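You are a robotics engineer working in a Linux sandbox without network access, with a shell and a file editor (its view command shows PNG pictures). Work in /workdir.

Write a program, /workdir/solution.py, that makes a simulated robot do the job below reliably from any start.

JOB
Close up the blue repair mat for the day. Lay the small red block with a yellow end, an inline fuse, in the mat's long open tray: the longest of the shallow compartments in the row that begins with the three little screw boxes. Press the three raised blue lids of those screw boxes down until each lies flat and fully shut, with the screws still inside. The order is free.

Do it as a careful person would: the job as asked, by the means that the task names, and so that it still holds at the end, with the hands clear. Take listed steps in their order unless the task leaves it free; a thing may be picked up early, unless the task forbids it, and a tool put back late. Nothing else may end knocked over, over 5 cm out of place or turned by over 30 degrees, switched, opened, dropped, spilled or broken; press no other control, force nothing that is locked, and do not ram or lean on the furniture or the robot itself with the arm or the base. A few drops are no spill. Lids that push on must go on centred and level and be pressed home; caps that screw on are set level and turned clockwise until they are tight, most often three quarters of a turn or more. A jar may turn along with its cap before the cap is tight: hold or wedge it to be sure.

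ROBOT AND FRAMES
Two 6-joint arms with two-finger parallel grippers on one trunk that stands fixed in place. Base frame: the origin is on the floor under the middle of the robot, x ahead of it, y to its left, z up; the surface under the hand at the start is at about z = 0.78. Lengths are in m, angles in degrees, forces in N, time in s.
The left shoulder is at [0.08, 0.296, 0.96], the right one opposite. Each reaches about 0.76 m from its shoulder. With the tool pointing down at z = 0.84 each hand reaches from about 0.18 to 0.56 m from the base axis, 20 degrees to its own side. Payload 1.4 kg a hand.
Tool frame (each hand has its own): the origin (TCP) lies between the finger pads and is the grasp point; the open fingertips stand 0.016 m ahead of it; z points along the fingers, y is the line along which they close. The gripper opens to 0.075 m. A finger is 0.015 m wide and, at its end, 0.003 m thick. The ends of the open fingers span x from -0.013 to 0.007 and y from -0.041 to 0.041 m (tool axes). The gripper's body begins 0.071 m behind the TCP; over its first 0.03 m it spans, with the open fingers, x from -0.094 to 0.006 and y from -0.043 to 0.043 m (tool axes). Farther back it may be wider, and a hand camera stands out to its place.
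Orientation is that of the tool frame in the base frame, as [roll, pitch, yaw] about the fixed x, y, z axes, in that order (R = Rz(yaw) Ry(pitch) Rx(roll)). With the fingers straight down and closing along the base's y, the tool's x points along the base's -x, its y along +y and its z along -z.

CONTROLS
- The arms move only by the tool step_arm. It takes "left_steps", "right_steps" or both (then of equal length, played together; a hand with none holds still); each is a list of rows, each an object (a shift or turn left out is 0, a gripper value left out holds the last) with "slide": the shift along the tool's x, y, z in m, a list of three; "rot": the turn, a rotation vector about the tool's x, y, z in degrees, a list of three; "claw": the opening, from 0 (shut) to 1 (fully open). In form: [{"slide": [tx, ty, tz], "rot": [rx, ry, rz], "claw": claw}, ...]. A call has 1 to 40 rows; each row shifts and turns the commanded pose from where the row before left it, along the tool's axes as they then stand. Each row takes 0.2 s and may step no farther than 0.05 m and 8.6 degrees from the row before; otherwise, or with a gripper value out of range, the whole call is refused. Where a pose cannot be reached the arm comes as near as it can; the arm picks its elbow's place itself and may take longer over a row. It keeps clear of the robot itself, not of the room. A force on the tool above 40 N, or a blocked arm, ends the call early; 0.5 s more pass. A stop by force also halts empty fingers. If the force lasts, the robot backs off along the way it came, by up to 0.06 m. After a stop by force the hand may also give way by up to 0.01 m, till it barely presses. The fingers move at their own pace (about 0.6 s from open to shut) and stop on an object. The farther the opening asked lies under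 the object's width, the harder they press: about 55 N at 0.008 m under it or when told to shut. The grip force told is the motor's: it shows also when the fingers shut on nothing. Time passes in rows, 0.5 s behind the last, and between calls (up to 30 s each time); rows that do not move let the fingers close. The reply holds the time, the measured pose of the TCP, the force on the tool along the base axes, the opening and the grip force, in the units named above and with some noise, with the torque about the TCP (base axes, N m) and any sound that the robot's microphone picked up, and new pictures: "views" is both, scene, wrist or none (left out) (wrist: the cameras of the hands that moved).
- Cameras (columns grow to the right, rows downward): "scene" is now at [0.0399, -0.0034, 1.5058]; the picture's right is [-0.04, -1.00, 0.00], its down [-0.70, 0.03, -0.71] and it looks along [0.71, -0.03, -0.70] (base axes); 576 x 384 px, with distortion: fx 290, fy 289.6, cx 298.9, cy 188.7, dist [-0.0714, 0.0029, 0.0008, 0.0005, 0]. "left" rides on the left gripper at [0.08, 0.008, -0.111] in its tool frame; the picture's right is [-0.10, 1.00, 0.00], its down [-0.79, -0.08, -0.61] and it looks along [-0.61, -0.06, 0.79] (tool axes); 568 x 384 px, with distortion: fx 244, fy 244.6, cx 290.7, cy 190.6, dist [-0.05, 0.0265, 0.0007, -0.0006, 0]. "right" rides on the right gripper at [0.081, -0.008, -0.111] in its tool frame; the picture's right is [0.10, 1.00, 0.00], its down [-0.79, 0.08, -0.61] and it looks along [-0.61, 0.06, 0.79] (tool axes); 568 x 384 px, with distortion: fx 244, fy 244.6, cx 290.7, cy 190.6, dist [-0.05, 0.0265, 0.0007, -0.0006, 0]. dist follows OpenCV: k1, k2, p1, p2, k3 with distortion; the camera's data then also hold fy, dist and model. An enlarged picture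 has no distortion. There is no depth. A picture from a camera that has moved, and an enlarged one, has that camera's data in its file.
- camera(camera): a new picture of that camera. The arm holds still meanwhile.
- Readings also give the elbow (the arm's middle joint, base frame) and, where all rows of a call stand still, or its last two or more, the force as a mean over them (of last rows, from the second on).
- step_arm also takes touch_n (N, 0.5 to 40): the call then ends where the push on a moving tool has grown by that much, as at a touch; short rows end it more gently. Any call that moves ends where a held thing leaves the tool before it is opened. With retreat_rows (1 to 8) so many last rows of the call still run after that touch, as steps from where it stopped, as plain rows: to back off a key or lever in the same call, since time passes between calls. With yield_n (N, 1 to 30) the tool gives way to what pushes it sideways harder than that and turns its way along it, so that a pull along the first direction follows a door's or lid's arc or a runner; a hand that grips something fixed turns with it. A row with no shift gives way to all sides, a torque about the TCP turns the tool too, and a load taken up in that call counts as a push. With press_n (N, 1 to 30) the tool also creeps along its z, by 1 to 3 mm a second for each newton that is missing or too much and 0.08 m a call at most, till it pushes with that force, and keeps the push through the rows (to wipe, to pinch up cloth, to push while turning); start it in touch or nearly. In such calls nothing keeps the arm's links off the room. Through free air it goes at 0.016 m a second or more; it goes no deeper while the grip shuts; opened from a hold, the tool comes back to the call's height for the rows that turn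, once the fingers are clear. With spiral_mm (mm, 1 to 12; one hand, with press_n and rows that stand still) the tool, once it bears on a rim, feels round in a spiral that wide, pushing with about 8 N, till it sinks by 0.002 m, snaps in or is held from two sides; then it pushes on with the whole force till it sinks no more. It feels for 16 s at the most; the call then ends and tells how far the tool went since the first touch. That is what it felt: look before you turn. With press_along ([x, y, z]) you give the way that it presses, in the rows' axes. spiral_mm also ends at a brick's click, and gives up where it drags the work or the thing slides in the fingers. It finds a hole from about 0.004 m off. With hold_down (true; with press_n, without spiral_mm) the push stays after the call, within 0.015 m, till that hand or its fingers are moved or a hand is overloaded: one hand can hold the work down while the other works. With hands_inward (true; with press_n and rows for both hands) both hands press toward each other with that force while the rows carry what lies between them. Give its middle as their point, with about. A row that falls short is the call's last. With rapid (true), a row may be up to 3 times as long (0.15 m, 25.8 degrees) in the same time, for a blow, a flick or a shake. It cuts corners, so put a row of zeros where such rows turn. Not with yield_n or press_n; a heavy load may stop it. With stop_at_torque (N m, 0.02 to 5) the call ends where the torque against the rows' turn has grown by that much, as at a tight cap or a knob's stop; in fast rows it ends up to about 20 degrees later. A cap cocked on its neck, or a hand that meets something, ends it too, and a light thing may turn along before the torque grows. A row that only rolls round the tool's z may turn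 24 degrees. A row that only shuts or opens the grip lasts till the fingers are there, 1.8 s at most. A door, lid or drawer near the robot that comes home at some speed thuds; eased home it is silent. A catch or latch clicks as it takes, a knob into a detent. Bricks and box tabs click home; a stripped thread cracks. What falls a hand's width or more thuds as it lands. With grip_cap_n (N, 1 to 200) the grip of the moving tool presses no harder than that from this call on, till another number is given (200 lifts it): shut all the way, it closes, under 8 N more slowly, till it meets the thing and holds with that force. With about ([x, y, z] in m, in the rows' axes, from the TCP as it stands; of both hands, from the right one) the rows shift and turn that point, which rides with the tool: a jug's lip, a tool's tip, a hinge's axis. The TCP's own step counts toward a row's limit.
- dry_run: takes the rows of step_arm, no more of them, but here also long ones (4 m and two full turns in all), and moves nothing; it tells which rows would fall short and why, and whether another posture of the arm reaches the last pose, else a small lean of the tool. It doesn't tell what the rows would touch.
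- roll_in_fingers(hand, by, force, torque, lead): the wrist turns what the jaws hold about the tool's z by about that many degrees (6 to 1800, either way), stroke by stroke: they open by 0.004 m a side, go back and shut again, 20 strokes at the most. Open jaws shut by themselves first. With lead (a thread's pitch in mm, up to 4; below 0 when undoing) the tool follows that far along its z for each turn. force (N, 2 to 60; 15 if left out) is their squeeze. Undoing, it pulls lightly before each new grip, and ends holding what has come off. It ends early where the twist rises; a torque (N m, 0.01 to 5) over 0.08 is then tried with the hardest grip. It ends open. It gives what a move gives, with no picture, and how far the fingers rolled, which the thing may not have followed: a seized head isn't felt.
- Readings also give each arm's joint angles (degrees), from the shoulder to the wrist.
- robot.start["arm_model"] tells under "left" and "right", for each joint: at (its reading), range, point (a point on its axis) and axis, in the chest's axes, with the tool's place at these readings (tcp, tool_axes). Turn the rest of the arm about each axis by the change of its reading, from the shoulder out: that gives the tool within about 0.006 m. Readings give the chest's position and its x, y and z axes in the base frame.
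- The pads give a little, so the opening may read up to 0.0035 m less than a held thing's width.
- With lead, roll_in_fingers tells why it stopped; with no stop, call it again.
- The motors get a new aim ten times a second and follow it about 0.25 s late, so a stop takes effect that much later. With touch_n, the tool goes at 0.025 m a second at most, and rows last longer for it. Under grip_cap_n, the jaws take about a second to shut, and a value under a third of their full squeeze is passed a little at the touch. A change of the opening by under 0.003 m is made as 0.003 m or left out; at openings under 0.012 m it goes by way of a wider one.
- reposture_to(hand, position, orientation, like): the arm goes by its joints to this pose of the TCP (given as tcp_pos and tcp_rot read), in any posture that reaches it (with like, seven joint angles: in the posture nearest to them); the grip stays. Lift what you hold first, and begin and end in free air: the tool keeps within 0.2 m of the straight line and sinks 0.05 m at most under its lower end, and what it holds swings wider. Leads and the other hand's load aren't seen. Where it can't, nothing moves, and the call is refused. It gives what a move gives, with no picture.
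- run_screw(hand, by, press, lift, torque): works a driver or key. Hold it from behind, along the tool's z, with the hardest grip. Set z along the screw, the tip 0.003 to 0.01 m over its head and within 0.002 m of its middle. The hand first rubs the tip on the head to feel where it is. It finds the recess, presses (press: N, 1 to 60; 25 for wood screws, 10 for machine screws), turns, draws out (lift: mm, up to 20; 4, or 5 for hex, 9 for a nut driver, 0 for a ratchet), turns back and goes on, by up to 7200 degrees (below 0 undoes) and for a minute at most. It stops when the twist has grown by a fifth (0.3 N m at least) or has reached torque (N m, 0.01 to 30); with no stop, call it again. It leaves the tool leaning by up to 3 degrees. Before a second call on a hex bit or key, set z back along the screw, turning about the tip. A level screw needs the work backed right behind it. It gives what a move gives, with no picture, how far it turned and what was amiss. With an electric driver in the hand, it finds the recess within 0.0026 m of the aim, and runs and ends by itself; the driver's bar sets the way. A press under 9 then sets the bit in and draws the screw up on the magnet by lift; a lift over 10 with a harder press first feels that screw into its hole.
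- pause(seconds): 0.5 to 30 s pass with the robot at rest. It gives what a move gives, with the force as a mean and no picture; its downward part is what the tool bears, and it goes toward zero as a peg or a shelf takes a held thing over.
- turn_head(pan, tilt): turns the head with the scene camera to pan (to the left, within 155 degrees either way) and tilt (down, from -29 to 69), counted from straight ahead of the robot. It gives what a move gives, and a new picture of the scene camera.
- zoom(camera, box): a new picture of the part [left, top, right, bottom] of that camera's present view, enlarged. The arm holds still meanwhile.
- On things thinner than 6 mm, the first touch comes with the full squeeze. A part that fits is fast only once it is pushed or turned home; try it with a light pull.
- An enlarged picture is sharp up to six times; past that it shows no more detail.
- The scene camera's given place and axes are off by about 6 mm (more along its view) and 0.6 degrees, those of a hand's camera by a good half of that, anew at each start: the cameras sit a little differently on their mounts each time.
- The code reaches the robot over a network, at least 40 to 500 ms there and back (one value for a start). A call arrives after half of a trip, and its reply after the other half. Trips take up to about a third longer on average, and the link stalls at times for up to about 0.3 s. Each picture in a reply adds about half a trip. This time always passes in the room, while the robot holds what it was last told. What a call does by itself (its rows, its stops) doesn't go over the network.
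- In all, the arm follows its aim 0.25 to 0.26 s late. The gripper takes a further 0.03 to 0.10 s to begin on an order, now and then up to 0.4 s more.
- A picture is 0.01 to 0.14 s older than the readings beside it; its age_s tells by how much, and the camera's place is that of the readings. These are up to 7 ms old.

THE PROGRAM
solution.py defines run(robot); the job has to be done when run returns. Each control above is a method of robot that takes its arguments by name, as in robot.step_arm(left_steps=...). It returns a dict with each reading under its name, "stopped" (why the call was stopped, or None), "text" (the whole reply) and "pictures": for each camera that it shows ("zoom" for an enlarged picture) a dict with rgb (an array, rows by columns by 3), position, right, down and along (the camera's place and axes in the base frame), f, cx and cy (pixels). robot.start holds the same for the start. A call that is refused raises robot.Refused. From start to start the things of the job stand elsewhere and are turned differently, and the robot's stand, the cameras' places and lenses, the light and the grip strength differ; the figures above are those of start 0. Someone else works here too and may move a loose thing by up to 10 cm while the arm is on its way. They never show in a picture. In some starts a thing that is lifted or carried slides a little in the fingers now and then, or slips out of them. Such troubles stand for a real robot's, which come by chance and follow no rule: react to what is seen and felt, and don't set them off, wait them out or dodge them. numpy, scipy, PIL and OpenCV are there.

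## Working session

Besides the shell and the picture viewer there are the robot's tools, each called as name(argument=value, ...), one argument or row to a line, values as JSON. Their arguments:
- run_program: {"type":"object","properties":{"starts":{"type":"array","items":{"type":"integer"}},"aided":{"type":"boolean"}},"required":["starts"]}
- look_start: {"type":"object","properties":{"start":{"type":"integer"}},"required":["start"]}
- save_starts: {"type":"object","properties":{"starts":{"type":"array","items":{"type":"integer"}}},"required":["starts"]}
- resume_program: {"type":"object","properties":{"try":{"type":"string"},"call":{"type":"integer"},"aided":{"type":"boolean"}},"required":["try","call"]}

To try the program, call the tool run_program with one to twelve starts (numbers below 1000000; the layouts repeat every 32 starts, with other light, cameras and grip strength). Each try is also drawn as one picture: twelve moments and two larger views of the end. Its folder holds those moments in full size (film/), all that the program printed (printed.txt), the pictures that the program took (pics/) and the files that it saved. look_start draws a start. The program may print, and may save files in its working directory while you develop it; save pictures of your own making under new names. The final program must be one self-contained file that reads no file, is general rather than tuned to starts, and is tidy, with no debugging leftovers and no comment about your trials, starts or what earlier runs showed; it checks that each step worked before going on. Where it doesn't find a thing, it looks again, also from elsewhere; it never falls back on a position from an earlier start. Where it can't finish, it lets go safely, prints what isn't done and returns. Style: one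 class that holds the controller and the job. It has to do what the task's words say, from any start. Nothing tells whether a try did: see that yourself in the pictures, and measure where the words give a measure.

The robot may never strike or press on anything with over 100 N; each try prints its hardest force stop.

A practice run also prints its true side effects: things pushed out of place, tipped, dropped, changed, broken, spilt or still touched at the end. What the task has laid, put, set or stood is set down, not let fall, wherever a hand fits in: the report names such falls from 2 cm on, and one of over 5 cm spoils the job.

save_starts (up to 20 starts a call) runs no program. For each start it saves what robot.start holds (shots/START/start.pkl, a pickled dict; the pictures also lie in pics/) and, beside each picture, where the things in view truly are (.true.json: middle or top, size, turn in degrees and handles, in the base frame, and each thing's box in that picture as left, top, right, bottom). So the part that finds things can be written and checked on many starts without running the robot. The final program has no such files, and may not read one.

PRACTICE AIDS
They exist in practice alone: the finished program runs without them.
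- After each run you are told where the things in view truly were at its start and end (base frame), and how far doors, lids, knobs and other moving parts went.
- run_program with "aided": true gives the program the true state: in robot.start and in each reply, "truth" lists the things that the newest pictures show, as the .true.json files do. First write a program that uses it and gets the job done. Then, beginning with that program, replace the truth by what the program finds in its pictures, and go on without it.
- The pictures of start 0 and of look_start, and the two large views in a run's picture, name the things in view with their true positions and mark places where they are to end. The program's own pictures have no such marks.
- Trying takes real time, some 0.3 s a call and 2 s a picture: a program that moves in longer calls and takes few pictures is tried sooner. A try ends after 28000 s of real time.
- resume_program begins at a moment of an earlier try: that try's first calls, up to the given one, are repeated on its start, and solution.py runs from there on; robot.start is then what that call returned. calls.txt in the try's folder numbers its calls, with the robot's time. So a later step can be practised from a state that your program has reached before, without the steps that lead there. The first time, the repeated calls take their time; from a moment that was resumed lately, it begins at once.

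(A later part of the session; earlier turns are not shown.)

run_program(
  starts=[128,129,130,131,132,133,134,135,136,137,138],
  aided=false,
)

```text
start 128: the program ran to its end; ended at 167 s after 116 calls; force stops 0; side effects: none; picture: runs/014_start128/film.png
truly, at the start (base frame, m): inline fuse middle [0.567, 0.047, 0.786], turned 144.0 degrees; long mat tray top [0.447, -0.089, 0.783], turned -90.0 degrees; first screw box lid middle [0.474, 0.178, 0.815], turned to 70.0 degrees (shut 0.0, open 150.0); second screw box lid middle [0.474, 0.138, 0.815], turned to 70.0 degrees (shut 0.0, open 150.0); third screw box lid middle [0.474, 0.097, 0.815], turned to 70.0 degrees (shut 0.0, open 150.0); propeller tray middle [0.527, -0.4, 0.789], turned -90.0 degrees; silicone repair mat middle [0.335, 0.0, 0.784], turned -90.0 degrees; anticlockwise propeller middle [0.648, 0.25, 0.812], turned -90.0 degrees; front right motor middle [0.651, 0.238, 0.799], turned to -0.0 degrees (shut 0.0, open 360.0); throttle stick middle [0.591, -0.718, 0.84], turned to -0.0 degrees (shut 0.0, open 48.0)
truly, at the end (base frame, m): inline fuse middle [0.447, -0.092, 0.789], turned 90.0 degrees; long mat tray top [0.447, -0.089, 0.783], turned -90.0 degrees; first screw box lid middle [0.457, 0.178, 0.79], turned to -0.0 degrees (shut 0.0, open 150.0); second screw box lid middle [0.457, 0.138, 0.79], turned to -0.0 degrees (shut 0.0, open 150.0); third screw box lid middle [0.457, 0.097, 0.79], turned to -0.0 degrees (shut 0.0, open 150.0); clockwise spare propeller middle [0.522, 0.419, 0.784], turned -40.0 degrees; propeller tray middle [0.527, -0.4, 0.789], turned -90.0 degrees; anticlockwise propeller middle [0.648, 0.25, 0.812], turned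 -90.0 degrees; nut tray middle [0.617, 0.55, 0.789], turned -90.0 degrees; front right motor middle [0.651, 0.238, 0.799], turned to -0.0 degrees (shut 0.0, open 360.0); silicone repair mat middle [0.335, 0.0, 0.784], turned -90.0 degrees
truly, parts that move: first screw box lid turns from 0 (shut) to 150 (open) degrees: 70 at the start, -0 to 70 on the way, -0 at the end; second screw box lid turns from 0 (shut) to 150 (open) degrees: 70 at the start, -0 to 70 on the way, -0 at the end; third screw box lid turns from 0 (shut) to 150 (open) degrees: 70 at the start, -0 to 70 on the way, -0 at the end; front right motor turns from 0 (shut) to 360 (open) degrees: -0 at the start, -0 to -0 on the way, -0 at the end; throttle stick turns from 0 (shut) to 48 (open) degrees: -0 at the start, -0 to -0 on the way, -0 at the end; arming switch turns from 0 (shut) to 40 (open) degrees: -0 at the start, -0 to -0 on the way, -0 at the end; front left motor turns from 0 (shut) to 360 (open) degrees: -0 at the start, -0 to -0 on the way, -0 at the end; battery connector turns from 0 (shut) to 82 (open) degrees: 67.1 at the start, 67.1 to 67.1 on the way, 67.1 at the end
Done: the lids are shut and the fuse lies in the tray.

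start 129: the program ran to its end; ended at 155 s after 117 calls; force stops 0; side effects: none; picture: runs/014_start129/film.png
truly, at the start (base frame, m): inline fuse middle [0.536, -0.221, 0.786], turned 102.0 degrees; long mat tray top [0.447, -0.139, 0.783], turned -90.0 degrees; first screw box lid middle [0.474, 0.129, 0.815], turned to 70.0 degrees (shut 0.0, open 150.0); second screw box lid middle [0.474, 0.089, 0.815], turned to 70.0 degrees (shut 0.0, open 150.0); third screw box lid middle [0.474, 0.047, 0.815], turned to 70.0 degrees (shut 0.0, open 150.0); silicone repair mat middle [0.335, -0.05, 0.784], turned -90.0 degrees; propeller tray middle [0.527, -0.45, 0.789], turned -90.0 degrees; clockwise spare propeller middle [0.521, 0.369, 0.784], turned -40.0 degrees; propeller nut middle [0.651, 0.188, 0.818], turned -90.0 degrees
truly, at the end (base frame, m): inline fuse middle [0.447, -0.14, 0.789], turned 91.0 degrees; long mat tray top [0.447, -0.139, 0.783], turned -90.0 degrees; first screw box lid middle [0.457, 0.128, 0.79], turned to -0.0 degrees (shut 0.0, open 150.0); second screw box lid middle [0.457, 0.088, 0.79], turned to -0.0 degrees (shut 0.0, open 150.0); third screw box lid middle [0.457, 0.047, 0.79], turned to -0.0 degrees (shut 0.0, open 150.0); clockwise spare propeller middle [0.521, 0.369, 0.784], turned -40.0 degrees; propeller tray middle [0.527, -0.45, 0.789], turned -90.0 degrees; nut tray middle [0.617, 0.5, 0.789], turned -90.0 degrees; M2 x 10 screw middle [0.456, 0.053, 0.785], turned -90.0 degrees; propeller nut middle [0.651, 0.188, 0.818], turned -90.0 degrees; anticlockwise propeller middle [0.648, 0.2, 0.812], turned -90.0 degrees; silicone repair mat middle [0.335, -0.05, 0.784], turned -90.0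 degrees
truly, parts that move: first screw box lid turns from 0 (shut) to 150 (open) degrees: 70 at the start, -0 to 70 on the way, -0 at the end; second screw box lid turns from 0 (shut) to 150 (open) degrees: 70 at the start, -0 to 70 on the way, -0 at the end; third screw box lid turns from 0 (shut) to 150 (open) degrees: 70 at the start, -0 to 70 on the way, -0 at the end; front right motor turns from 0 (shut) to 360 (open) degrees: -0 at the start, -0 to -0 on the way, -0 at the end; front left motor turns from 0 (shut) to 360 (open) degrees: -0 at the start, -0 to -0 on the way, -0 at the end; battery connector turns from 0 (shut) to 82 (open) degrees: 67.1 at the start, 67.1 to 67.1 on the way, 67.1 at the end; rear left motor turns from 0 (shut) to 360 (open) degrees: -0 at the start, -0 to -0 on the way, -0 at the end; temperature dial turns from 0 (shut) to 270 (open) degrees: 0 at the start, 0 to 0 on the way, 0 at the end
Done: the lids are shut and the fuse lies in the tray.

start 130: the program ran to its end; ended at 170 s after 119 calls; force stops 0; side effects: none; picture: runs/014_start130/film.png
truly, at the start (base frame, m): inline fuse middle [0.597, -0.073, 0.786], turned -39.0 degrees; long mat tray top [0.497, -0.189, 0.783], turned -90.0 degrees; first screw box lid middle [0.524, 0.078, 0.815], turned to 70.0 degrees (shut 0.0, open 150.0); second screw box lid middle [0.524, 0.038, 0.815], turned to 70.0 degrees (shut 0.0, open 150.0); third screw box lid middle [0.524, -0.003, 0.815], turned to 70.0 degrees (shut 0.0, open 150.0); silicone repair mat middle [0.385, -0.1, 0.784], turned -90.0 degrees; clockwise spare propeller middle [0.572, 0.319, 0.784], turned -40.0 degrees; propeller nut middle [0.701, 0.138, 0.818], turned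 -90.0 degrees; anticlockwise propeller middle [0.698, 0.15, 0.812], turned -90.0 degrees; front right motor middle [0.701, 0.138, 0.799], turned to -0.0 degrees (shut 0.0, open 360.0); clockwise propeller middle [0.711, -0.032, 0.812], turned -90.0 degrees; front left motor middle [0.704, -0.041, 0.799], turned to -0.0 degrees (shut 0.0, open 360.0); standoff middle [0.667, 0.449, 0.784], turned -90.0 degrees; nut tray middle [0.667, 0.45, 0.789], turned -90.0 degrees
truly, at the end (base frame, m): inline fuse middle [0.496, -0.191, 0.789], turned 90.0 degrees; long mat tray top [0.497, -0.189, 0.783], turned -90.0 degrees; first screw box lid middle [0.507, 0.078, 0.79], turned to -0.0 degrees (shut 0.0, open 150.0); second screw box lid middle [0.507, 0.038, 0.79], turned to -0.0 degrees (shut 0.0, open 150.0); third screw box lid middle [0.507, -0.003, 0.79], turned to -0.0 degrees (shut 0.0, open 150.0); clockwise spare propeller middle [0.572, 0.319, 0.784], turned -40.0 degrees; propeller tray middle [0.577, -0.5, 0.789], turned -90.0 degrees; silicone repair mat middle [0.385, -0.1, 0.784], turned -90.0 degrees; nut tray middle [0.667, 0.45, 0.789], turned -90.0 degrees
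truly, parts that move: first screw box lid turns from 0 (shut) to 150 (open) degrees: 70 at the start, -0 to 70 on the way, -0 at the end; second screw box lid turns from 0 (shut) to 150 (open) degrees: 70 at the start, -0 to 70 on the way, -0 at the end; third screw box lid turns from 0 (shut) to 150 (open) degrees: 70 at the start, -0 to 70 on the way, -0 at the end; front right motor turns from 0 (shut) to 360 (open) degrees: -0 at the start, -0 to -0 on the way, -0 at the end; front left motor turns from 0 (shut) to 360 (open) degrees: -0 at the start, -0 to -0 on the way, -0 at the end; battery connector turns from 0 (shut) to 82 (open) degrees: 67.1 at the start, 67.1 to 67.1 on the way, 67.1 at the end; rear left motor turns from 0 (shut) to 360 (open) degrees: -0 at the start, -0 to -0 on the way, -0 at the end
Done: the lids are shut and the fuse lies in the tray.

start 131: the program ran to its end; ended at 135 s after 117 calls; force stops 0; side effects: none; picture: runs/014_start131/film.png
truly, at the start (base frame, m): inline fuse middle [0.571, -0.211, 0.786], turned 90.0 degrees; long mat tray top [0.447, -0.139, 0.783], turned -90.0 degrees; first screw box lid middle [0.474, 0.128, 0.815], turned to 70.0 degrees (shut 0.0, open 150.0); second screw box lid middle [0.474, 0.088, 0.815], turned to 70.0 degrees (shut 0.0, open 150.0); third screw box lid middle [0.474, 0.047, 0.815], turned to 70.0 degrees (shut 0.0, open 150.0); propeller tray middle [0.527, -0.45, 0.789], turned -90.0 degrees; clockwise spare propeller middle [0.522, 0.369, 0.784], turned -40.0 degrees; propeller nut middle [0.651, 0.188, 0.818], turned -90.0 degrees; anticlockwise propeller middle [0.648, 0.2, 0.812], turned -90.0 degrees; front right motor middle [0.651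, 0.188, 0.799], turned to -0.0 degrees (shut 0.0, open 360.0); silicone repair mat middle [0.335, -0.05, 0.784], turned -90.0 degrees; spare nut middle [0.597, 0.476, 0.786], turned -90.0 degrees; throttle stick middle [0.591, -0.768, 0.84], turned to -0.0 degrees (shut 0.0, open 48.0); propeller nut middle [0.654, 0.009, 0.818], turned -90.0 degrees; arming switch middle [0.626, -0.749, 0.832], turned to -0.0 degrees (shut 0.0, open 40.0); clockwise propeller middle [0.661, 0.018, 0.812], turned -90.0 degrees
truly, at the end (base frame, m): inline fuse middle [0.447, -0.139, 0.789], turned 90.0 degrees; long mat tray top [0.447, -0.139, 0.783], turned -90.0 degrees; first screw box lid middle [0.457, 0.128, 0.79], turned to -0.0 degrees (shut 0.0, open 150.0); second screw box lid middle [0.457, 0.088, 0.79], turned to -0.0 degrees (shut 0.0, open 150.0); third screw box lid middle [0.457, 0.047, 0.79], turned to -0.0 degrees (shut 0.0, open 150.0); clockwise spare propeller middle [0.522, 0.369, 0.784], turned -40.0 degrees; propeller tray middle [0.527, -0.45, 0.789], turned -90.0 degrees; nut tray middle [0.617, 0.5, 0.789], turned -90.0 degrees; propeller nut middle [0.651, 0.188, 0.818], turned -90.0 degrees; anticlockwise propeller middle [0.648, 0.2, 0.812], turned -90.0 degrees; silicone repair mat middle [0.335, -0.05, 0.784], turned -90.0 degrees; front right motor middle [0.651, 0.188, 0.799], turned to -0.0 degrees (shut 0.0, open 360.0)
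truly, parts that move: first screw box lid turns from 0 (shut) to 150 (open) degrees: 70 at the start, -0 to 70 on the way, -0 at the end; second screw box lid turns from 0 (shut) to 150 (open) degrees: 70 at the start, -0 to 70 on the way, -0 at the end; third screw box lid turns from 0 (shut) to 150 (open) degrees: 70 at the start, -0 to 70 on the way, -0 at the end; front right motor turns from 0 (shut) to 360 (open) degrees: -0 at the start, -0 to -0 on the way, -0 at the end; throttle stick turns from 0 (shut) to 48 (open) degrees: -0 at the start, -0 to -0 on the way, -0 at the end; arming switch turns from 0 (shut) to 40 (open) degrees: -0 at the start, -0 to -0 on the way, -0 at the end; front left motor turns from 0 (shut) to 360 (open) degrees: -0 at the start, -0 to -0 on the way, -0 at the end; battery connector turns from 0 (shut) to 82 (open) degrees: 67.1 at the start, 67.1 to 67.1 on the way, 67.1 at the end
Done: the lids are shut and the fuse lies in the tray.

start 132: the program ran to its end; ended at 136 s after 116 calls; force stops 0; side effects: none; picture: runs/014_start132/film.png
truly, at the start (base frame, m): inline fuse middle [0.53, -0.099, 0.786], turned 107.0 degrees; long mat tray top [0.447, -0.139, 0.783], turned -90.0 degrees; first screw box lid middle [0.474, 0.128, 0.815], turned to 70.0 degrees (shut 0.0, open 150.0); second screw box lid middle [0.474, 0.088, 0.815], turned to 70.0 degrees (shut 0.0, open 150.0); third screw box lid middle [0.474, 0.047, 0.815], turned to 70.0 degrees (shut 0.0, open 150.0); propeller tray middle [0.527, -0.45, 0.789], turned -90.0 degrees; silicone repair mat middle [0.335, -0.05, 0.784], turned -90.0 degrees; clockwise spare propeller middle [0.522, 0.369, 0.784], turned -40.0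 degrees; anticlockwise propeller middle [0.648, 0.2, 0.812], turned -90.0 degrees; front right motor middle [0.651, 0.188, 0.799], turned to -0.0 degrees (shut 0.0, open 360.0); propeller nut middle [0.654, 0.009, 0.818], turned -90.0 degrees; clockwise propeller middle [0.661, 0.018, 0.812], turned -90.0 degrees; throttle stick middle [0.591, -0.768, 0.84], turned to -0.0 degrees (shut 0.0, open 48.0); front left motor middle [0.654, 0.009, 0.799], turned to -0.0 degrees (shut 0.0, open 360.0); racing drone middle [0.718, 0.099, 0.824], turned -90.0 degrees; spare nut middle [0.597, 0.476, 0.786], turned -90.0 degrees
truly, at the end (base frame, m): inline fuse middle [0.448, -0.139, 0.789], turned 90.0 degrees; long mat tray top [0.447, -0.139, 0.783], turned -90.0 degrees; first screw box lid middle [0.457, 0.128, 0.79], turned to -0.0 degrees (shut 0.0, open 150.0); second screw box lid middle [0.457, 0.088, 0.79], turned to -0.0 degrees (shut 0.0, open 150.0); third screw box lid middle [0.457, 0.047, 0.79], turned to -0.0 degrees (shut 0.0, open 150.0); clockwise spare propeller middle [0.522, 0.369, 0.784], turned -40.0 degrees; propeller tray middle [0.527, -0.45, 0.789], turned -90.0 degrees; nut tray middle [0.617, 0.5, 0.789], turned -90.0 degrees; propeller nut middle [0.651, 0.188, 0.818], turned -90.0 degrees; anticlockwise propeller middle [0.648, 0.2, 0.812], turned -90.0 degrees; front right motor middle [0.651, 0.188, 0.799], turned to -0.0 degrees (shut 0.0, open 360.0)
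truly, parts that move: first screw box lid turns from 0 (shut) to 150 (open) degrees: 70 at the start, -0 to 70 on the way, -0 at the end; second screw box lid turns from 0 (shut) to 150 (open) degrees: 70 at the start, -0 to 70 on the way, -0 at the end; third screw box lid turns from 0 (shut) to 150 (open) degrees: 70 at the start, -0 to 70 on the way, -0 at the end; front right motor turns from 0 (shut) to 360 (open) degrees: -0 at the start, -0 to -0 on the way, -0 at the end; throttle stick turns from 0 (shut) to 48 (open) degrees: -0 at the start, -0 to -0 on the way, -0 at the end; front left motor turns from 0 (shut) to 360 (open) degrees: -0 at the start, -0 to -0 on the way, -0 at the end; rear left motor turns from 0 (shut) to 360 (open) degrees: -0 at the start, -0 to -0 on the way, -0 at the end; battery connector turns from 0 (shut) to 82 (open) degrees: 67.1 at the start, 67.1 to 67.1 on the way, 67.1 at the end
Done: the lids are shut and the fuse lies in the tray.

start 133: the program ran to its end; ended at 170 s after 120 calls; force stops 1, the hardest at 40 N; side effects: none; picture: runs/014_start133/film.png
truly, at the start (base frame, m): inline fuse middle [0.602, -0.09, 0.786], turned 80.0 degrees; long mat tray top [0.447, -0.139, 0.783], turned -90.0 degrees; first screw box lid middle [0.474, 0.129, 0.815], turned to 70.0 degrees (shut 0.0, open 150.0); second screw box lid middle [0.474, 0.089, 0.815], turned to 70.0 degrees (shut 0.0, open 150.0); third screw box lid middle [0.474, 0.047, 0.815], turned to 70.0 degrees (shut 0.0, open 150.0); silicone repair mat middle [0.335, -0.05, 0.784], turned -90.0 degrees; clockwise spare propeller middle [0.521, 0.369, 0.784], turned -40.0 degrees; propeller nut middle [0.654, 0.009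, 0.818], turned -90.0 degrees; clockwise propeller middle [0.661, 0.018, 0.812], turned -90.0 degrees; anticlockwise propeller middle [0.648, 0.2, 0.812], turned -90.0 degrees; front left motor middle [0.654, 0.009, 0.799], turned to -0.0 degrees (shut 0.0, open 360.0); front right motor middle [0.651, 0.188, 0.799], turned to -0.0 degrees (shut 0.0, open 360.0); propeller tray middle [0.527, -0.45, 0.789], turned -90.0 degrees
truly, at the end (base frame, m): inline fuse middle [0.448, -0.136, 0.789], turned 89.0 degrees; long mat tray top [0.447, -0.139, 0.783], turned -90.0 degrees; first screw box lid middle [0.457, 0.128, 0.79], turned to -0.0 degrees (shut 0.0, open 150.0); second screw box lid middle [0.457, 0.088, 0.79], turned to -0.0 degrees (shut 0.0, open 150.0); third screw box lid middle [0.457, 0.047, 0.79], turned to -0.0 degrees (shut 0.0, open 150.0); clockwise spare propeller middle [0.521, 0.369, 0.784], turned -40.0 degrees; propeller tray middle [0.527, -0.45, 0.789], turned -90.0 degrees; nut tray middle [0.617, 0.5, 0.789], turned -90.0 degrees; propeller nut middle [0.651, 0.188, 0.818], turned -90.0 degrees; anticlockwise propeller middle [0.648, 0.2, 0.812], turned -90.0 degrees; front right motor middle [0.651, 0.188, 0.799], turned to -0.0 degrees (shut 0.0, open 360.0)
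truly, parts that move: first screw box lid turns from 0 (shut) to 150 (open) degrees: 70 at the start, -0 to 70 on the way, -0 at the end; second screw box lid turns from 0 (shut) to 150 (open) degrees: 70 at the start, -0 to 70 on the way, -0 at the end; third screw box lid turns from 0 (shut) to 150 (open) degrees: 70 at the start, -0 to 70 on the way, -0 at the end; front left motor turns from 0 (shut) to 360 (open) degrees: -0 at the start, -0 to -0 on the way, -0 at the end; front right motor turns from 0 (shut) to 360 (open) degrees: -0 at the start, -0 to -0 on the way, -0 at the end; rear left motor turns from 0 (shut) to 360 (open) degrees: -0 at the start, -0 to -0 on the way, -0 at the end; battery connector turns from 0 (shut) to 82 (open) degrees: 67.1 at the start, 67.1 to 67.1 on the way, 67.1 at the end
Done: the lids are shut and the fuse lies in the tray.

start 134: the program ran to its end; ended at 160 s after 116 calls; force stops 0; side effects: none; picture: runs/014_start134/film.png
truly, at the start (base frame, m): inline fuse middle [0.606, -0.132, 0.786], turned -30.0 degrees; long mat tray top [0.447, -0.089, 0.783], turned -90.0 degrees; first screw box lid middle [0.474, 0.178, 0.815], turned to 70.0 degrees (shut 0.0, open 150.0); second screw box lid middle [0.474, 0.138, 0.815], turned to 70.0 degrees (shut 0.0, open 150.0); third screw box lid middle [0.474, 0.097, 0.815], turned to 70.0 degrees (shut 0.0, open 150.0); silicone repair mat middle [0.335, 0.0, 0.784], turned -90.0 degrees; propeller tray middle [0.527, -0.4, 0.789], turned -90.0 degrees; clockwise spare propeller middle [0.522, 0.419, 0.784], turned -40.0 degrees; propeller nut middle [0.651, 0.238, 0.818], turned -90.0 degrees; anticlockwise propeller middle [0.648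, 0.25, 0.812], turned -90.0 degrees; front right motor middle [0.651, 0.238, 0.799], turned to -0.0 degrees (shut 0.0, open 360.0); propeller nut middle [0.654, 0.059, 0.818], turned -90.0 degrees; clockwise propeller middle [0.661, 0.068, 0.812], turned -90.0 degrees; front left motor middle [0.654, 0.059, 0.799], turned to -0.0 degrees (shut 0.0, open 360.0)
truly, at the end (base frame, m): inline fuse middle [0.447, -0.086, 0.789], turned 89.0 degrees; long mat tray top [0.447, -0.089, 0.783], turned -90.0 degrees; first screw box lid middle [0.457, 0.178, 0.79], turned to -0.0 degrees (shut 0.0, open 150.0); second screw box lid middle [0.457, 0.138, 0.79], turned to -0.0 degrees (shut 0.0, open 150.0); third screw box lid middle [0.457, 0.097, 0.79], turned to -0.0 degrees (shut 0.0, open 150.0); clockwise spare propeller middle [0.522, 0.419, 0.784], turned -40.0 degrees; propeller tray middle [0.527, -0.4, 0.789], turned -90.0 degrees; propeller nut middle [0.651, 0.238, 0.818], turned -90.0 degrees; anticlockwise propeller middle [0.648, 0.25, 0.812], turned -90.0 degrees; nut tray middle [0.617, 0.55, 0.789], turned -90.0 degrees; front right motor middle [0.651, 0.238, 0.799], turned to -0.0 degrees (shut 0.0, open 360.0); silicone repair mat middle [0.335, 0.0, 0.784], turned -90.0 degrees; throttle stick middle [0.591, -0.718, 0.84], turned to -0.0 degrees (shut 0.0, open 48.0)
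truly, parts that move: first screw box lid turns from 0 (shut) to 150 (open) degrees: 70 at the start, -0 to 70 on the way, -0 at the end; second screw box lid turns from 0 (shut) to 150 (open) degrees: 70 at the start, -0 to 70 on the way, -0 at the end; third screw box lid turns from 0 (shut) to 150 (open) degrees: 70 at the start, -0 to 70 on the way, -0 at the end; front right motor turns from 0 (shut) to 360 (open) degrees: -0 at the start, -0 to -0 on the way, -0 at the end; front left motor turns from 0 (shut) to 360 (open) degrees: -0 at the start, -0 to -0 on the way, -0 at the end; battery connector turns from 0 (shut) to 82 (open) degrees: 67.1 at the start, 67.1 to 67.1 on the way, 67.1 at the end; throttle stick turns from 0 (shut) to 48 (open) degrees: -0 at the start, -0 to -0 on the way, -0 at the end; rear left motor turns from 0 (shut) to 360 (open) degrees: -0 at the start, -0 to -0 on the way, -0 at the end
Done: the lids are shut and the fuse lies in the tray.

start 135: the program ran to its end; ended at 158 s after 137 calls; force stops 0; side effects: none; picture: runs/014_start135/film.png
truly, at the start (base frame, m): inline fuse middle [0.58, -0.236, 0.786], turned -2.0 degrees; long mat tray top [0.447, -0.189, 0.783], turned -90.0 degrees; first screw box lid middle [0.474, 0.079, 0.815], turned to 70.0 degrees (shut 0.0, open 150.0); second screw box lid middle [0.474, 0.039, 0.815], turned to 70.0 degrees (shut 0.0, open 150.0); third screw box lid middle [0.474, -0.003, 0.815], turned to 70.0 degrees (shut 0.0, open 150.0); propeller tray middle [0.527, -0.5, 0.789], turned -90.0 degrees; silicone repair mat middle [0.335, -0.1, 0.784], turned -90.0 degrees; clockwise spare propeller middle [0.521, 0.319, 0.784], turned -40.0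 degrees; anticlockwise propeller middle [0.648, 0.15, 0.812], turned -90.0 degrees; front right motor middle [0.651, 0.138, 0.799], turned to -0.0 degrees (shut 0.0, open 360.0); throttle stick middle [0.591, -0.818, 0.84], turned to -0.0 degrees (shut 0.0, open 48.0); propeller nut middle [0.654, -0.041, 0.818], turned -90.0 degrees; clockwise propeller middle [0.661, -0.032, 0.812], turned -90.0 degrees; front left motor middle [0.654, -0.041, 0.799], turned to -0.0 degrees (shut 0.0, open 360.0); radio transmitter middle [0.599, -0.86, 0.8], turned -90.0 degrees; spare nut middle [0.597, 0.426, 0.786], turned -90.0 degrees
truly, at the end (base frame, m): inline fuse middle [0.446, -0.191, 0.789], turned -89.0 degrees; long mat tray top [0.447, -0.189, 0.783], turned -90.0 degrees; first screw box lid middle [0.457, 0.078, 0.79], turned to -0.0 degrees (shut 0.0, open 150.0); second screw box lid middle [0.457, 0.038, 0.79], turned to -0.0 degrees (shut 0.0, open 150.0); third screw box lid middle [0.457, -0.003, 0.79], turned to -0.0 degrees (shut 0.0, open 150.0); clockwise spare propeller middle [0.521, 0.319, 0.784], turned -40.0 degrees; propeller tray middle [0.527, -0.5, 0.789], turned -90.0 degrees; nut tray middle [0.617, 0.45, 0.789], turned -90.0 degrees; silicone repair mat middle [0.335, -0.1, 0.784], turned -90.0 degrees; M2 x 10 screw middle [0.456, 0.003, 0.785], turned -90.0 degrees
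truly, parts that move: first screw box lid turns from 0 (shut) to 150 (open) degrees: 70 at the start, -0 to 70 on the way, -0 at the end; second screw box lid turns from 0 (shut) to 150 (open) degrees: 70 at the start, -0 to 70 on the way, -0 at the end; third screw box lid turns from 0 (shut) to 150 (open) degrees: 70 at the start, -0 to 70 on the way, -0 at the end; front right motor turns from 0 (shut) to 360 (open) degrees: -0 at the start, -0 to -0 on the way, -0 at the end; throttle stick turns from 0 (shut) to 48 (open) degrees: -0 at the start, -0 to -0 on the way, -0 at the end; front left motor turns from 0 (shut) to 360 (open) degrees: -0 at the start, -0 to -0 on the way, -0 at the end; radio power key slides from 0 (shut) to 2 (open) mm: -0 at the start, -0 to -0 on the way, -0 at the end; rear left motor turns from 0 (shut) to 360 (open) degrees: -0 at the start, -0 to -0 on the way, -0 at the end
Looking again: the fuse isn't where it was
Done: the lids are shut and the fuse lies in the tray.

start 136: the program ran to its end; ended at 132 s after 117 calls; force stops 0; side effects: none; picture: runs/014_start136/film.png
truly, at the start (base frame, m): inline fuse middle [0.509, -0.335, 0.786], turned -95.0 degrees; long mat tray top [0.447, -0.189, 0.783], turned -90.0 degrees; first screw box lid middle [0.474, 0.078, 0.815], turned to 70.0 degrees (shut 0.0, open 150.0); second screw box lid middle [0.474, 0.038, 0.815], turned to 70.0 degrees (shut 0.0, open 150.0); third screw box lid middle [0.474, -0.003, 0.815], turned to 70.0 degrees (shut 0.0, open 150.0); propeller tray middle [0.527, -0.5, 0.789], turned -90.0 degrees; silicone repair mat middle [0.335, -0.1, 0.784], turned -90.0 degrees; throttle stick middle [0.591, -0.818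, 0.84], turned to -0.0 degrees (shut 0.0, open 48.0); clockwise spare propeller middle [0.522, 0.319, 0.784], turned -40.0 degrees; anticlockwise propeller middle [0.648, 0.15, 0.812], turned -90.0 degrees; front right motor middle [0.651, 0.138, 0.799], turned to -0.0 degrees (shut 0.0, open 360.0); propeller nut middle [0.654, -0.041, 0.818], turned -90.0 degrees; clockwise propeller middle [0.661, -0.032, 0.812], turned -90.0 degrees; radio transmitter middle [0.599, -0.86, 0.8], turned -90.0 degrees; soldering iron cord middle [0.735, -0.427, 0.817]; front left motor middle [0.654, -0.041, 0.799], turned to -0.0 degrees (shut 0.0, open 360.0)
truly, at the end (base frame, m): inline fuse middle [0.446, -0.191, 0.789], turned -91.0 degrees; long mat tray top [0.447, -0.189, 0.783], turned -90.0 degrees; first screw box lid middle [0.457, 0.078, 0.79], turned to -0.0 degrees (shut 0.0, open 150.0); second screw box lid middle [0.457, 0.038, 0.79], turned to -0.0 degrees (shut 0.0, open 150.0); third screw box lid middle [0.457, -0.003, 0.79], turned to -0.0 degrees (shut 0.0, open 150.0); clockwise spare propeller middle [0.522, 0.319, 0.784], turned -40.0 degrees; propeller tray middle [0.527, -0.5, 0.789], turned -90.0 degrees; nut tray middle [0.617, 0.45, 0.789], turned -90.0 degrees; silicone repair mat middle [0.335, -0.1, 0.784], turned -90.0 degrees
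truly, parts that move: first screw box lid turns from 0 (shut) to 150 (open) degrees: 70 at the start, -0 to 70 on the way, -0 at the end; second screw box lid turns from 0 (shut) to 150 (open) degrees: 70 at the start, -0 to 70 on the way, -0 at the end; third screw box lid turns from 0 (shut) to 150 (open) degrees: 70 at the start, -0 to 70 on the way, -0 at the end; throttle stick turns from 0 (shut) to 48 (open) degrees: -0 at the start, -0 to -0 on the way, -0 at the end; front right motor turns from 0 (shut) to 360 (open) degrees: -0 at the start, -0 to -0 on the way, -0 at the end; front left motor turns from 0 (shut) to 360 (open) degrees: -0 at the start, -0 to -0 on the way, -0 at the end; battery connector turns from 0 (shut) to 82 (open) degrees: 67.1 at the start, 67.1 to 67.1 on the way, 67.1 at the end; rear left motor turns from 0 (shut) to 360 (open) degrees: -0 at the start, -0 to -0 on the way, -0 at the end
Done: the lids are shut and the fuse lies in the tray.

start 137: the program ran to its end; ended at 176 s after 143 calls; force stops 1, the hardest at 40 N; side effects: none; picture: runs/014_start137/film.png
truly, at the start (base frame, m): inline fuse middle [0.582, -0.275, 0.786], turned 76.0 degrees; long mat tray top [0.497, -0.139, 0.783], turned -90.0 degrees; first screw box lid middle [0.524, 0.128, 0.815], turned to 70.0 degrees (shut 0.0, open 150.0); second screw box lid middle [0.524, 0.088, 0.815], turned to 70.0 degrees (shut 0.0, open 150.0); third screw box lid middle [0.524, 0.047, 0.815], turned to 70.0 degrees (shut 0.0, open 150.0); silicone repair mat middle [0.385, -0.05, 0.784], turned -90.0 degrees; propeller tray middle [0.577, -0.45, 0.789], turned -90.0 degrees; clockwise spare propeller middle [0.572, 0.369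, 0.784], turned -40.0 degrees; throttle stick middle [0.641, -0.768, 0.84], turned to -0.0 degrees (shut 0.0, open 48.0); anticlockwise propeller middle [0.698, 0.2, 0.812], turned -90.0 degrees; front right motor middle [0.701, 0.188, 0.799], turned to -0.0 degrees (shut 0.0, open 360.0); arming switch middle [0.676, -0.749, 0.832], turned to -0.0 degrees (shut 0.0, open 40.0); propeller nut middle [0.704, 0.009, 0.818], turned -90.0 degrees; clockwise propeller middle [0.711, 0.018, 0.812], turned -90.0 degrees; front left motor middle [0.704, 0.009, 0.799], turned to -0.0 degrees (shut 0.0, open 360.0)
truly, at the end (base frame, m): inline fuse middle [0.498, -0.137, 0.789], turned 89.0 degrees; long mat tray top [0.497, -0.139, 0.783], turned -90.0 degrees; first screw box lid middle [0.507, 0.128, 0.79], turned to -0.0 degrees (shut 0.0, open 150.0); second screw box lid middle [0.507, 0.088, 0.79], turned to -0.0 degrees (shut 0.0, open 150.0); third screw box lid middle [0.507, 0.047, 0.79], turned to -0.0 degrees (shut 0.0, open 150.0); clockwise spare propeller middle [0.572, 0.369, 0.784], turned -40.0 degrees; propeller tray middle [0.577, -0.45, 0.789], turned -90.0 degrees; nut tray middle [0.667, 0.5, 0.789], turned -90.0 degrees; M2 x 10 screw middle [0.506, 0.053, 0.785], turned -90.0 degrees; M2 x 10 screw middle [0.506, 0.042, 0.785], turned -90.0 degrees
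truly, parts that move: first screw box lid turns from 0 (shut) to 150 (open) degrees: 70 at the start, -0 to 70 on the way, -0 at the end; second screw box lid turns from 0 (shut) to 150 (open) degrees: 70 at the start, -0 to 70 on the way, -0 at the end; third screw box lid turns from 0 (shut) to 150 (open) degrees: 70 at the start, -0 to 70 on the way, -0 at the end; throttle stick turns from 0 (shut) to 48 (open) degrees: -0 at the start, -0 to -0 on the way, -0 at the end; front right motor turns from 0 (shut) to 360 (open) degrees: -0 at the start, -0 to -0 on the way, -0 at the end; arming switch turns from 0 (shut) to 40 (open) degrees: -0 at the start, -0 to -0 on the way, -0 at the end; front left motor turns from 0 (shut) to 360 (open) degrees: -0 at the start, -0 to -0 on the way, -0 at the end; battery connector turns from 0 (shut) to 82 (open) degrees: 67.1 at the start, 67.1 to 67.1 on the way, 67.1 at the end
Looking again: the fuse isn't where it was
Done: the lids are shut and the fuse lies in the tray.

start 138: the program ran to its end; ended at 159 s after 117 calls; force stops 0; side effects: none; picture: runs/014_start138/film.png
truly, at the start (base frame, m): inline fuse middle [0.616, -0.171, 0.786], turned 15.0 degrees; long mat tray top [0.447, -0.189, 0.783], turned -90.0 degrees; first screw box lid middle [0.474, 0.078, 0.815], turned to 70.0 degrees (shut 0.0, open 150.0); second screw box lid middle [0.474, 0.038, 0.815], turned to 70.0 degrees (shut 0.0, open 150.0); third screw box lid middle [0.474, -0.003, 0.815], turned to 70.0 degrees (shut 0.0, open 150.0); silicone repair mat middle [0.335, -0.1, 0.784], turned -90.0 degrees; clockwise spare propeller middle [0.522, 0.319, 0.784], turned -40.0 degrees; propeller nut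 middle [0.651, 0.138, 0.818], turned -90.0 degrees; anticlockwise propeller middle [0.648, 0.15, 0.812], turned -90.0 degrees; front right motor middle [0.651, 0.138, 0.799], turned to -0.0 degrees (shut 0.0, open 360.0); clockwise propeller middle [0.661, -0.032, 0.812], turned -90.0 degrees; front left motor middle [0.654, -0.041, 0.799], turned to -0.0 degrees (shut 0.0, open 360.0)
truly, at the end (base frame, m): inline fuse middle [0.449, -0.192, 0.789], turned 90.0 degrees; long mat tray top [0.447, -0.189, 0.783], turned -90.0 degrees; first screw box lid middle [0.457, 0.078, 0.79], turned to -0.0 degrees (shut 0.0, open 150.0); second screw box lid middle [0.457, 0.038, 0.79], turned to -0.0 degrees (shut 0.0, open 150.0); third screw box lid middle [0.457, -0.003, 0.79], turned to -0.0 degrees (shut 0.0, open 150.0); clockwise spare propeller middle [0.522, 0.319, 0.784], turned -40.0 degrees; propeller tray middle [0.527, -0.5, 0.789], turned -90.0 degrees; nut tray middle [0.617, 0.45, 0.789], turned -90.0 degrees; silicone repair mat middle [0.335, -0.1, 0.784], turned -90.0 degrees; M2 x 10 screw middle [0.456, 0.003, 0.785], turned -90.0 degrees; propeller nut middle [0.651, 0.138, 0.818], turned -90.0 degrees; anticlockwise propeller middle [0.648, 0.15, 0.812], turned -90.0 degrees
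truly, parts that move: first screw box lid turns from 0 (shut) to 150 (open) degrees: 70 at the start, -0 to 70 on the way, -0 at the end; second screw box lid turns from 0 (shut) to 150 (open) degrees: 70 at the start, -0 to 70 on the way, -0 at the end; third screw box lid turns from 0 (shut) to 150 (open) degrees: 70 at the start, -0 to 70 on the way, -0 at the end; front right motor turns from 0 (shut) to 360 (open) degrees: -0 at the start, -0 to -0 on the way, -0 at the end; front left motor turns from 0 (shut) to 360 (open) degrees: -0 at the start, -0 to -0 on the way, -0 at the end; battery connector turns from 0 (shut) to 82 (open) degrees: 67.1 at the start, 67.1 to 67.1 on the way, 67.1 at the end; rear left motor turns from 0 (shut) to 360 (open) degrees: -0 at the start, -0 to -0 on the way, -0 at the end
Done: the lids are shut and the fuse lies in the tray.
```

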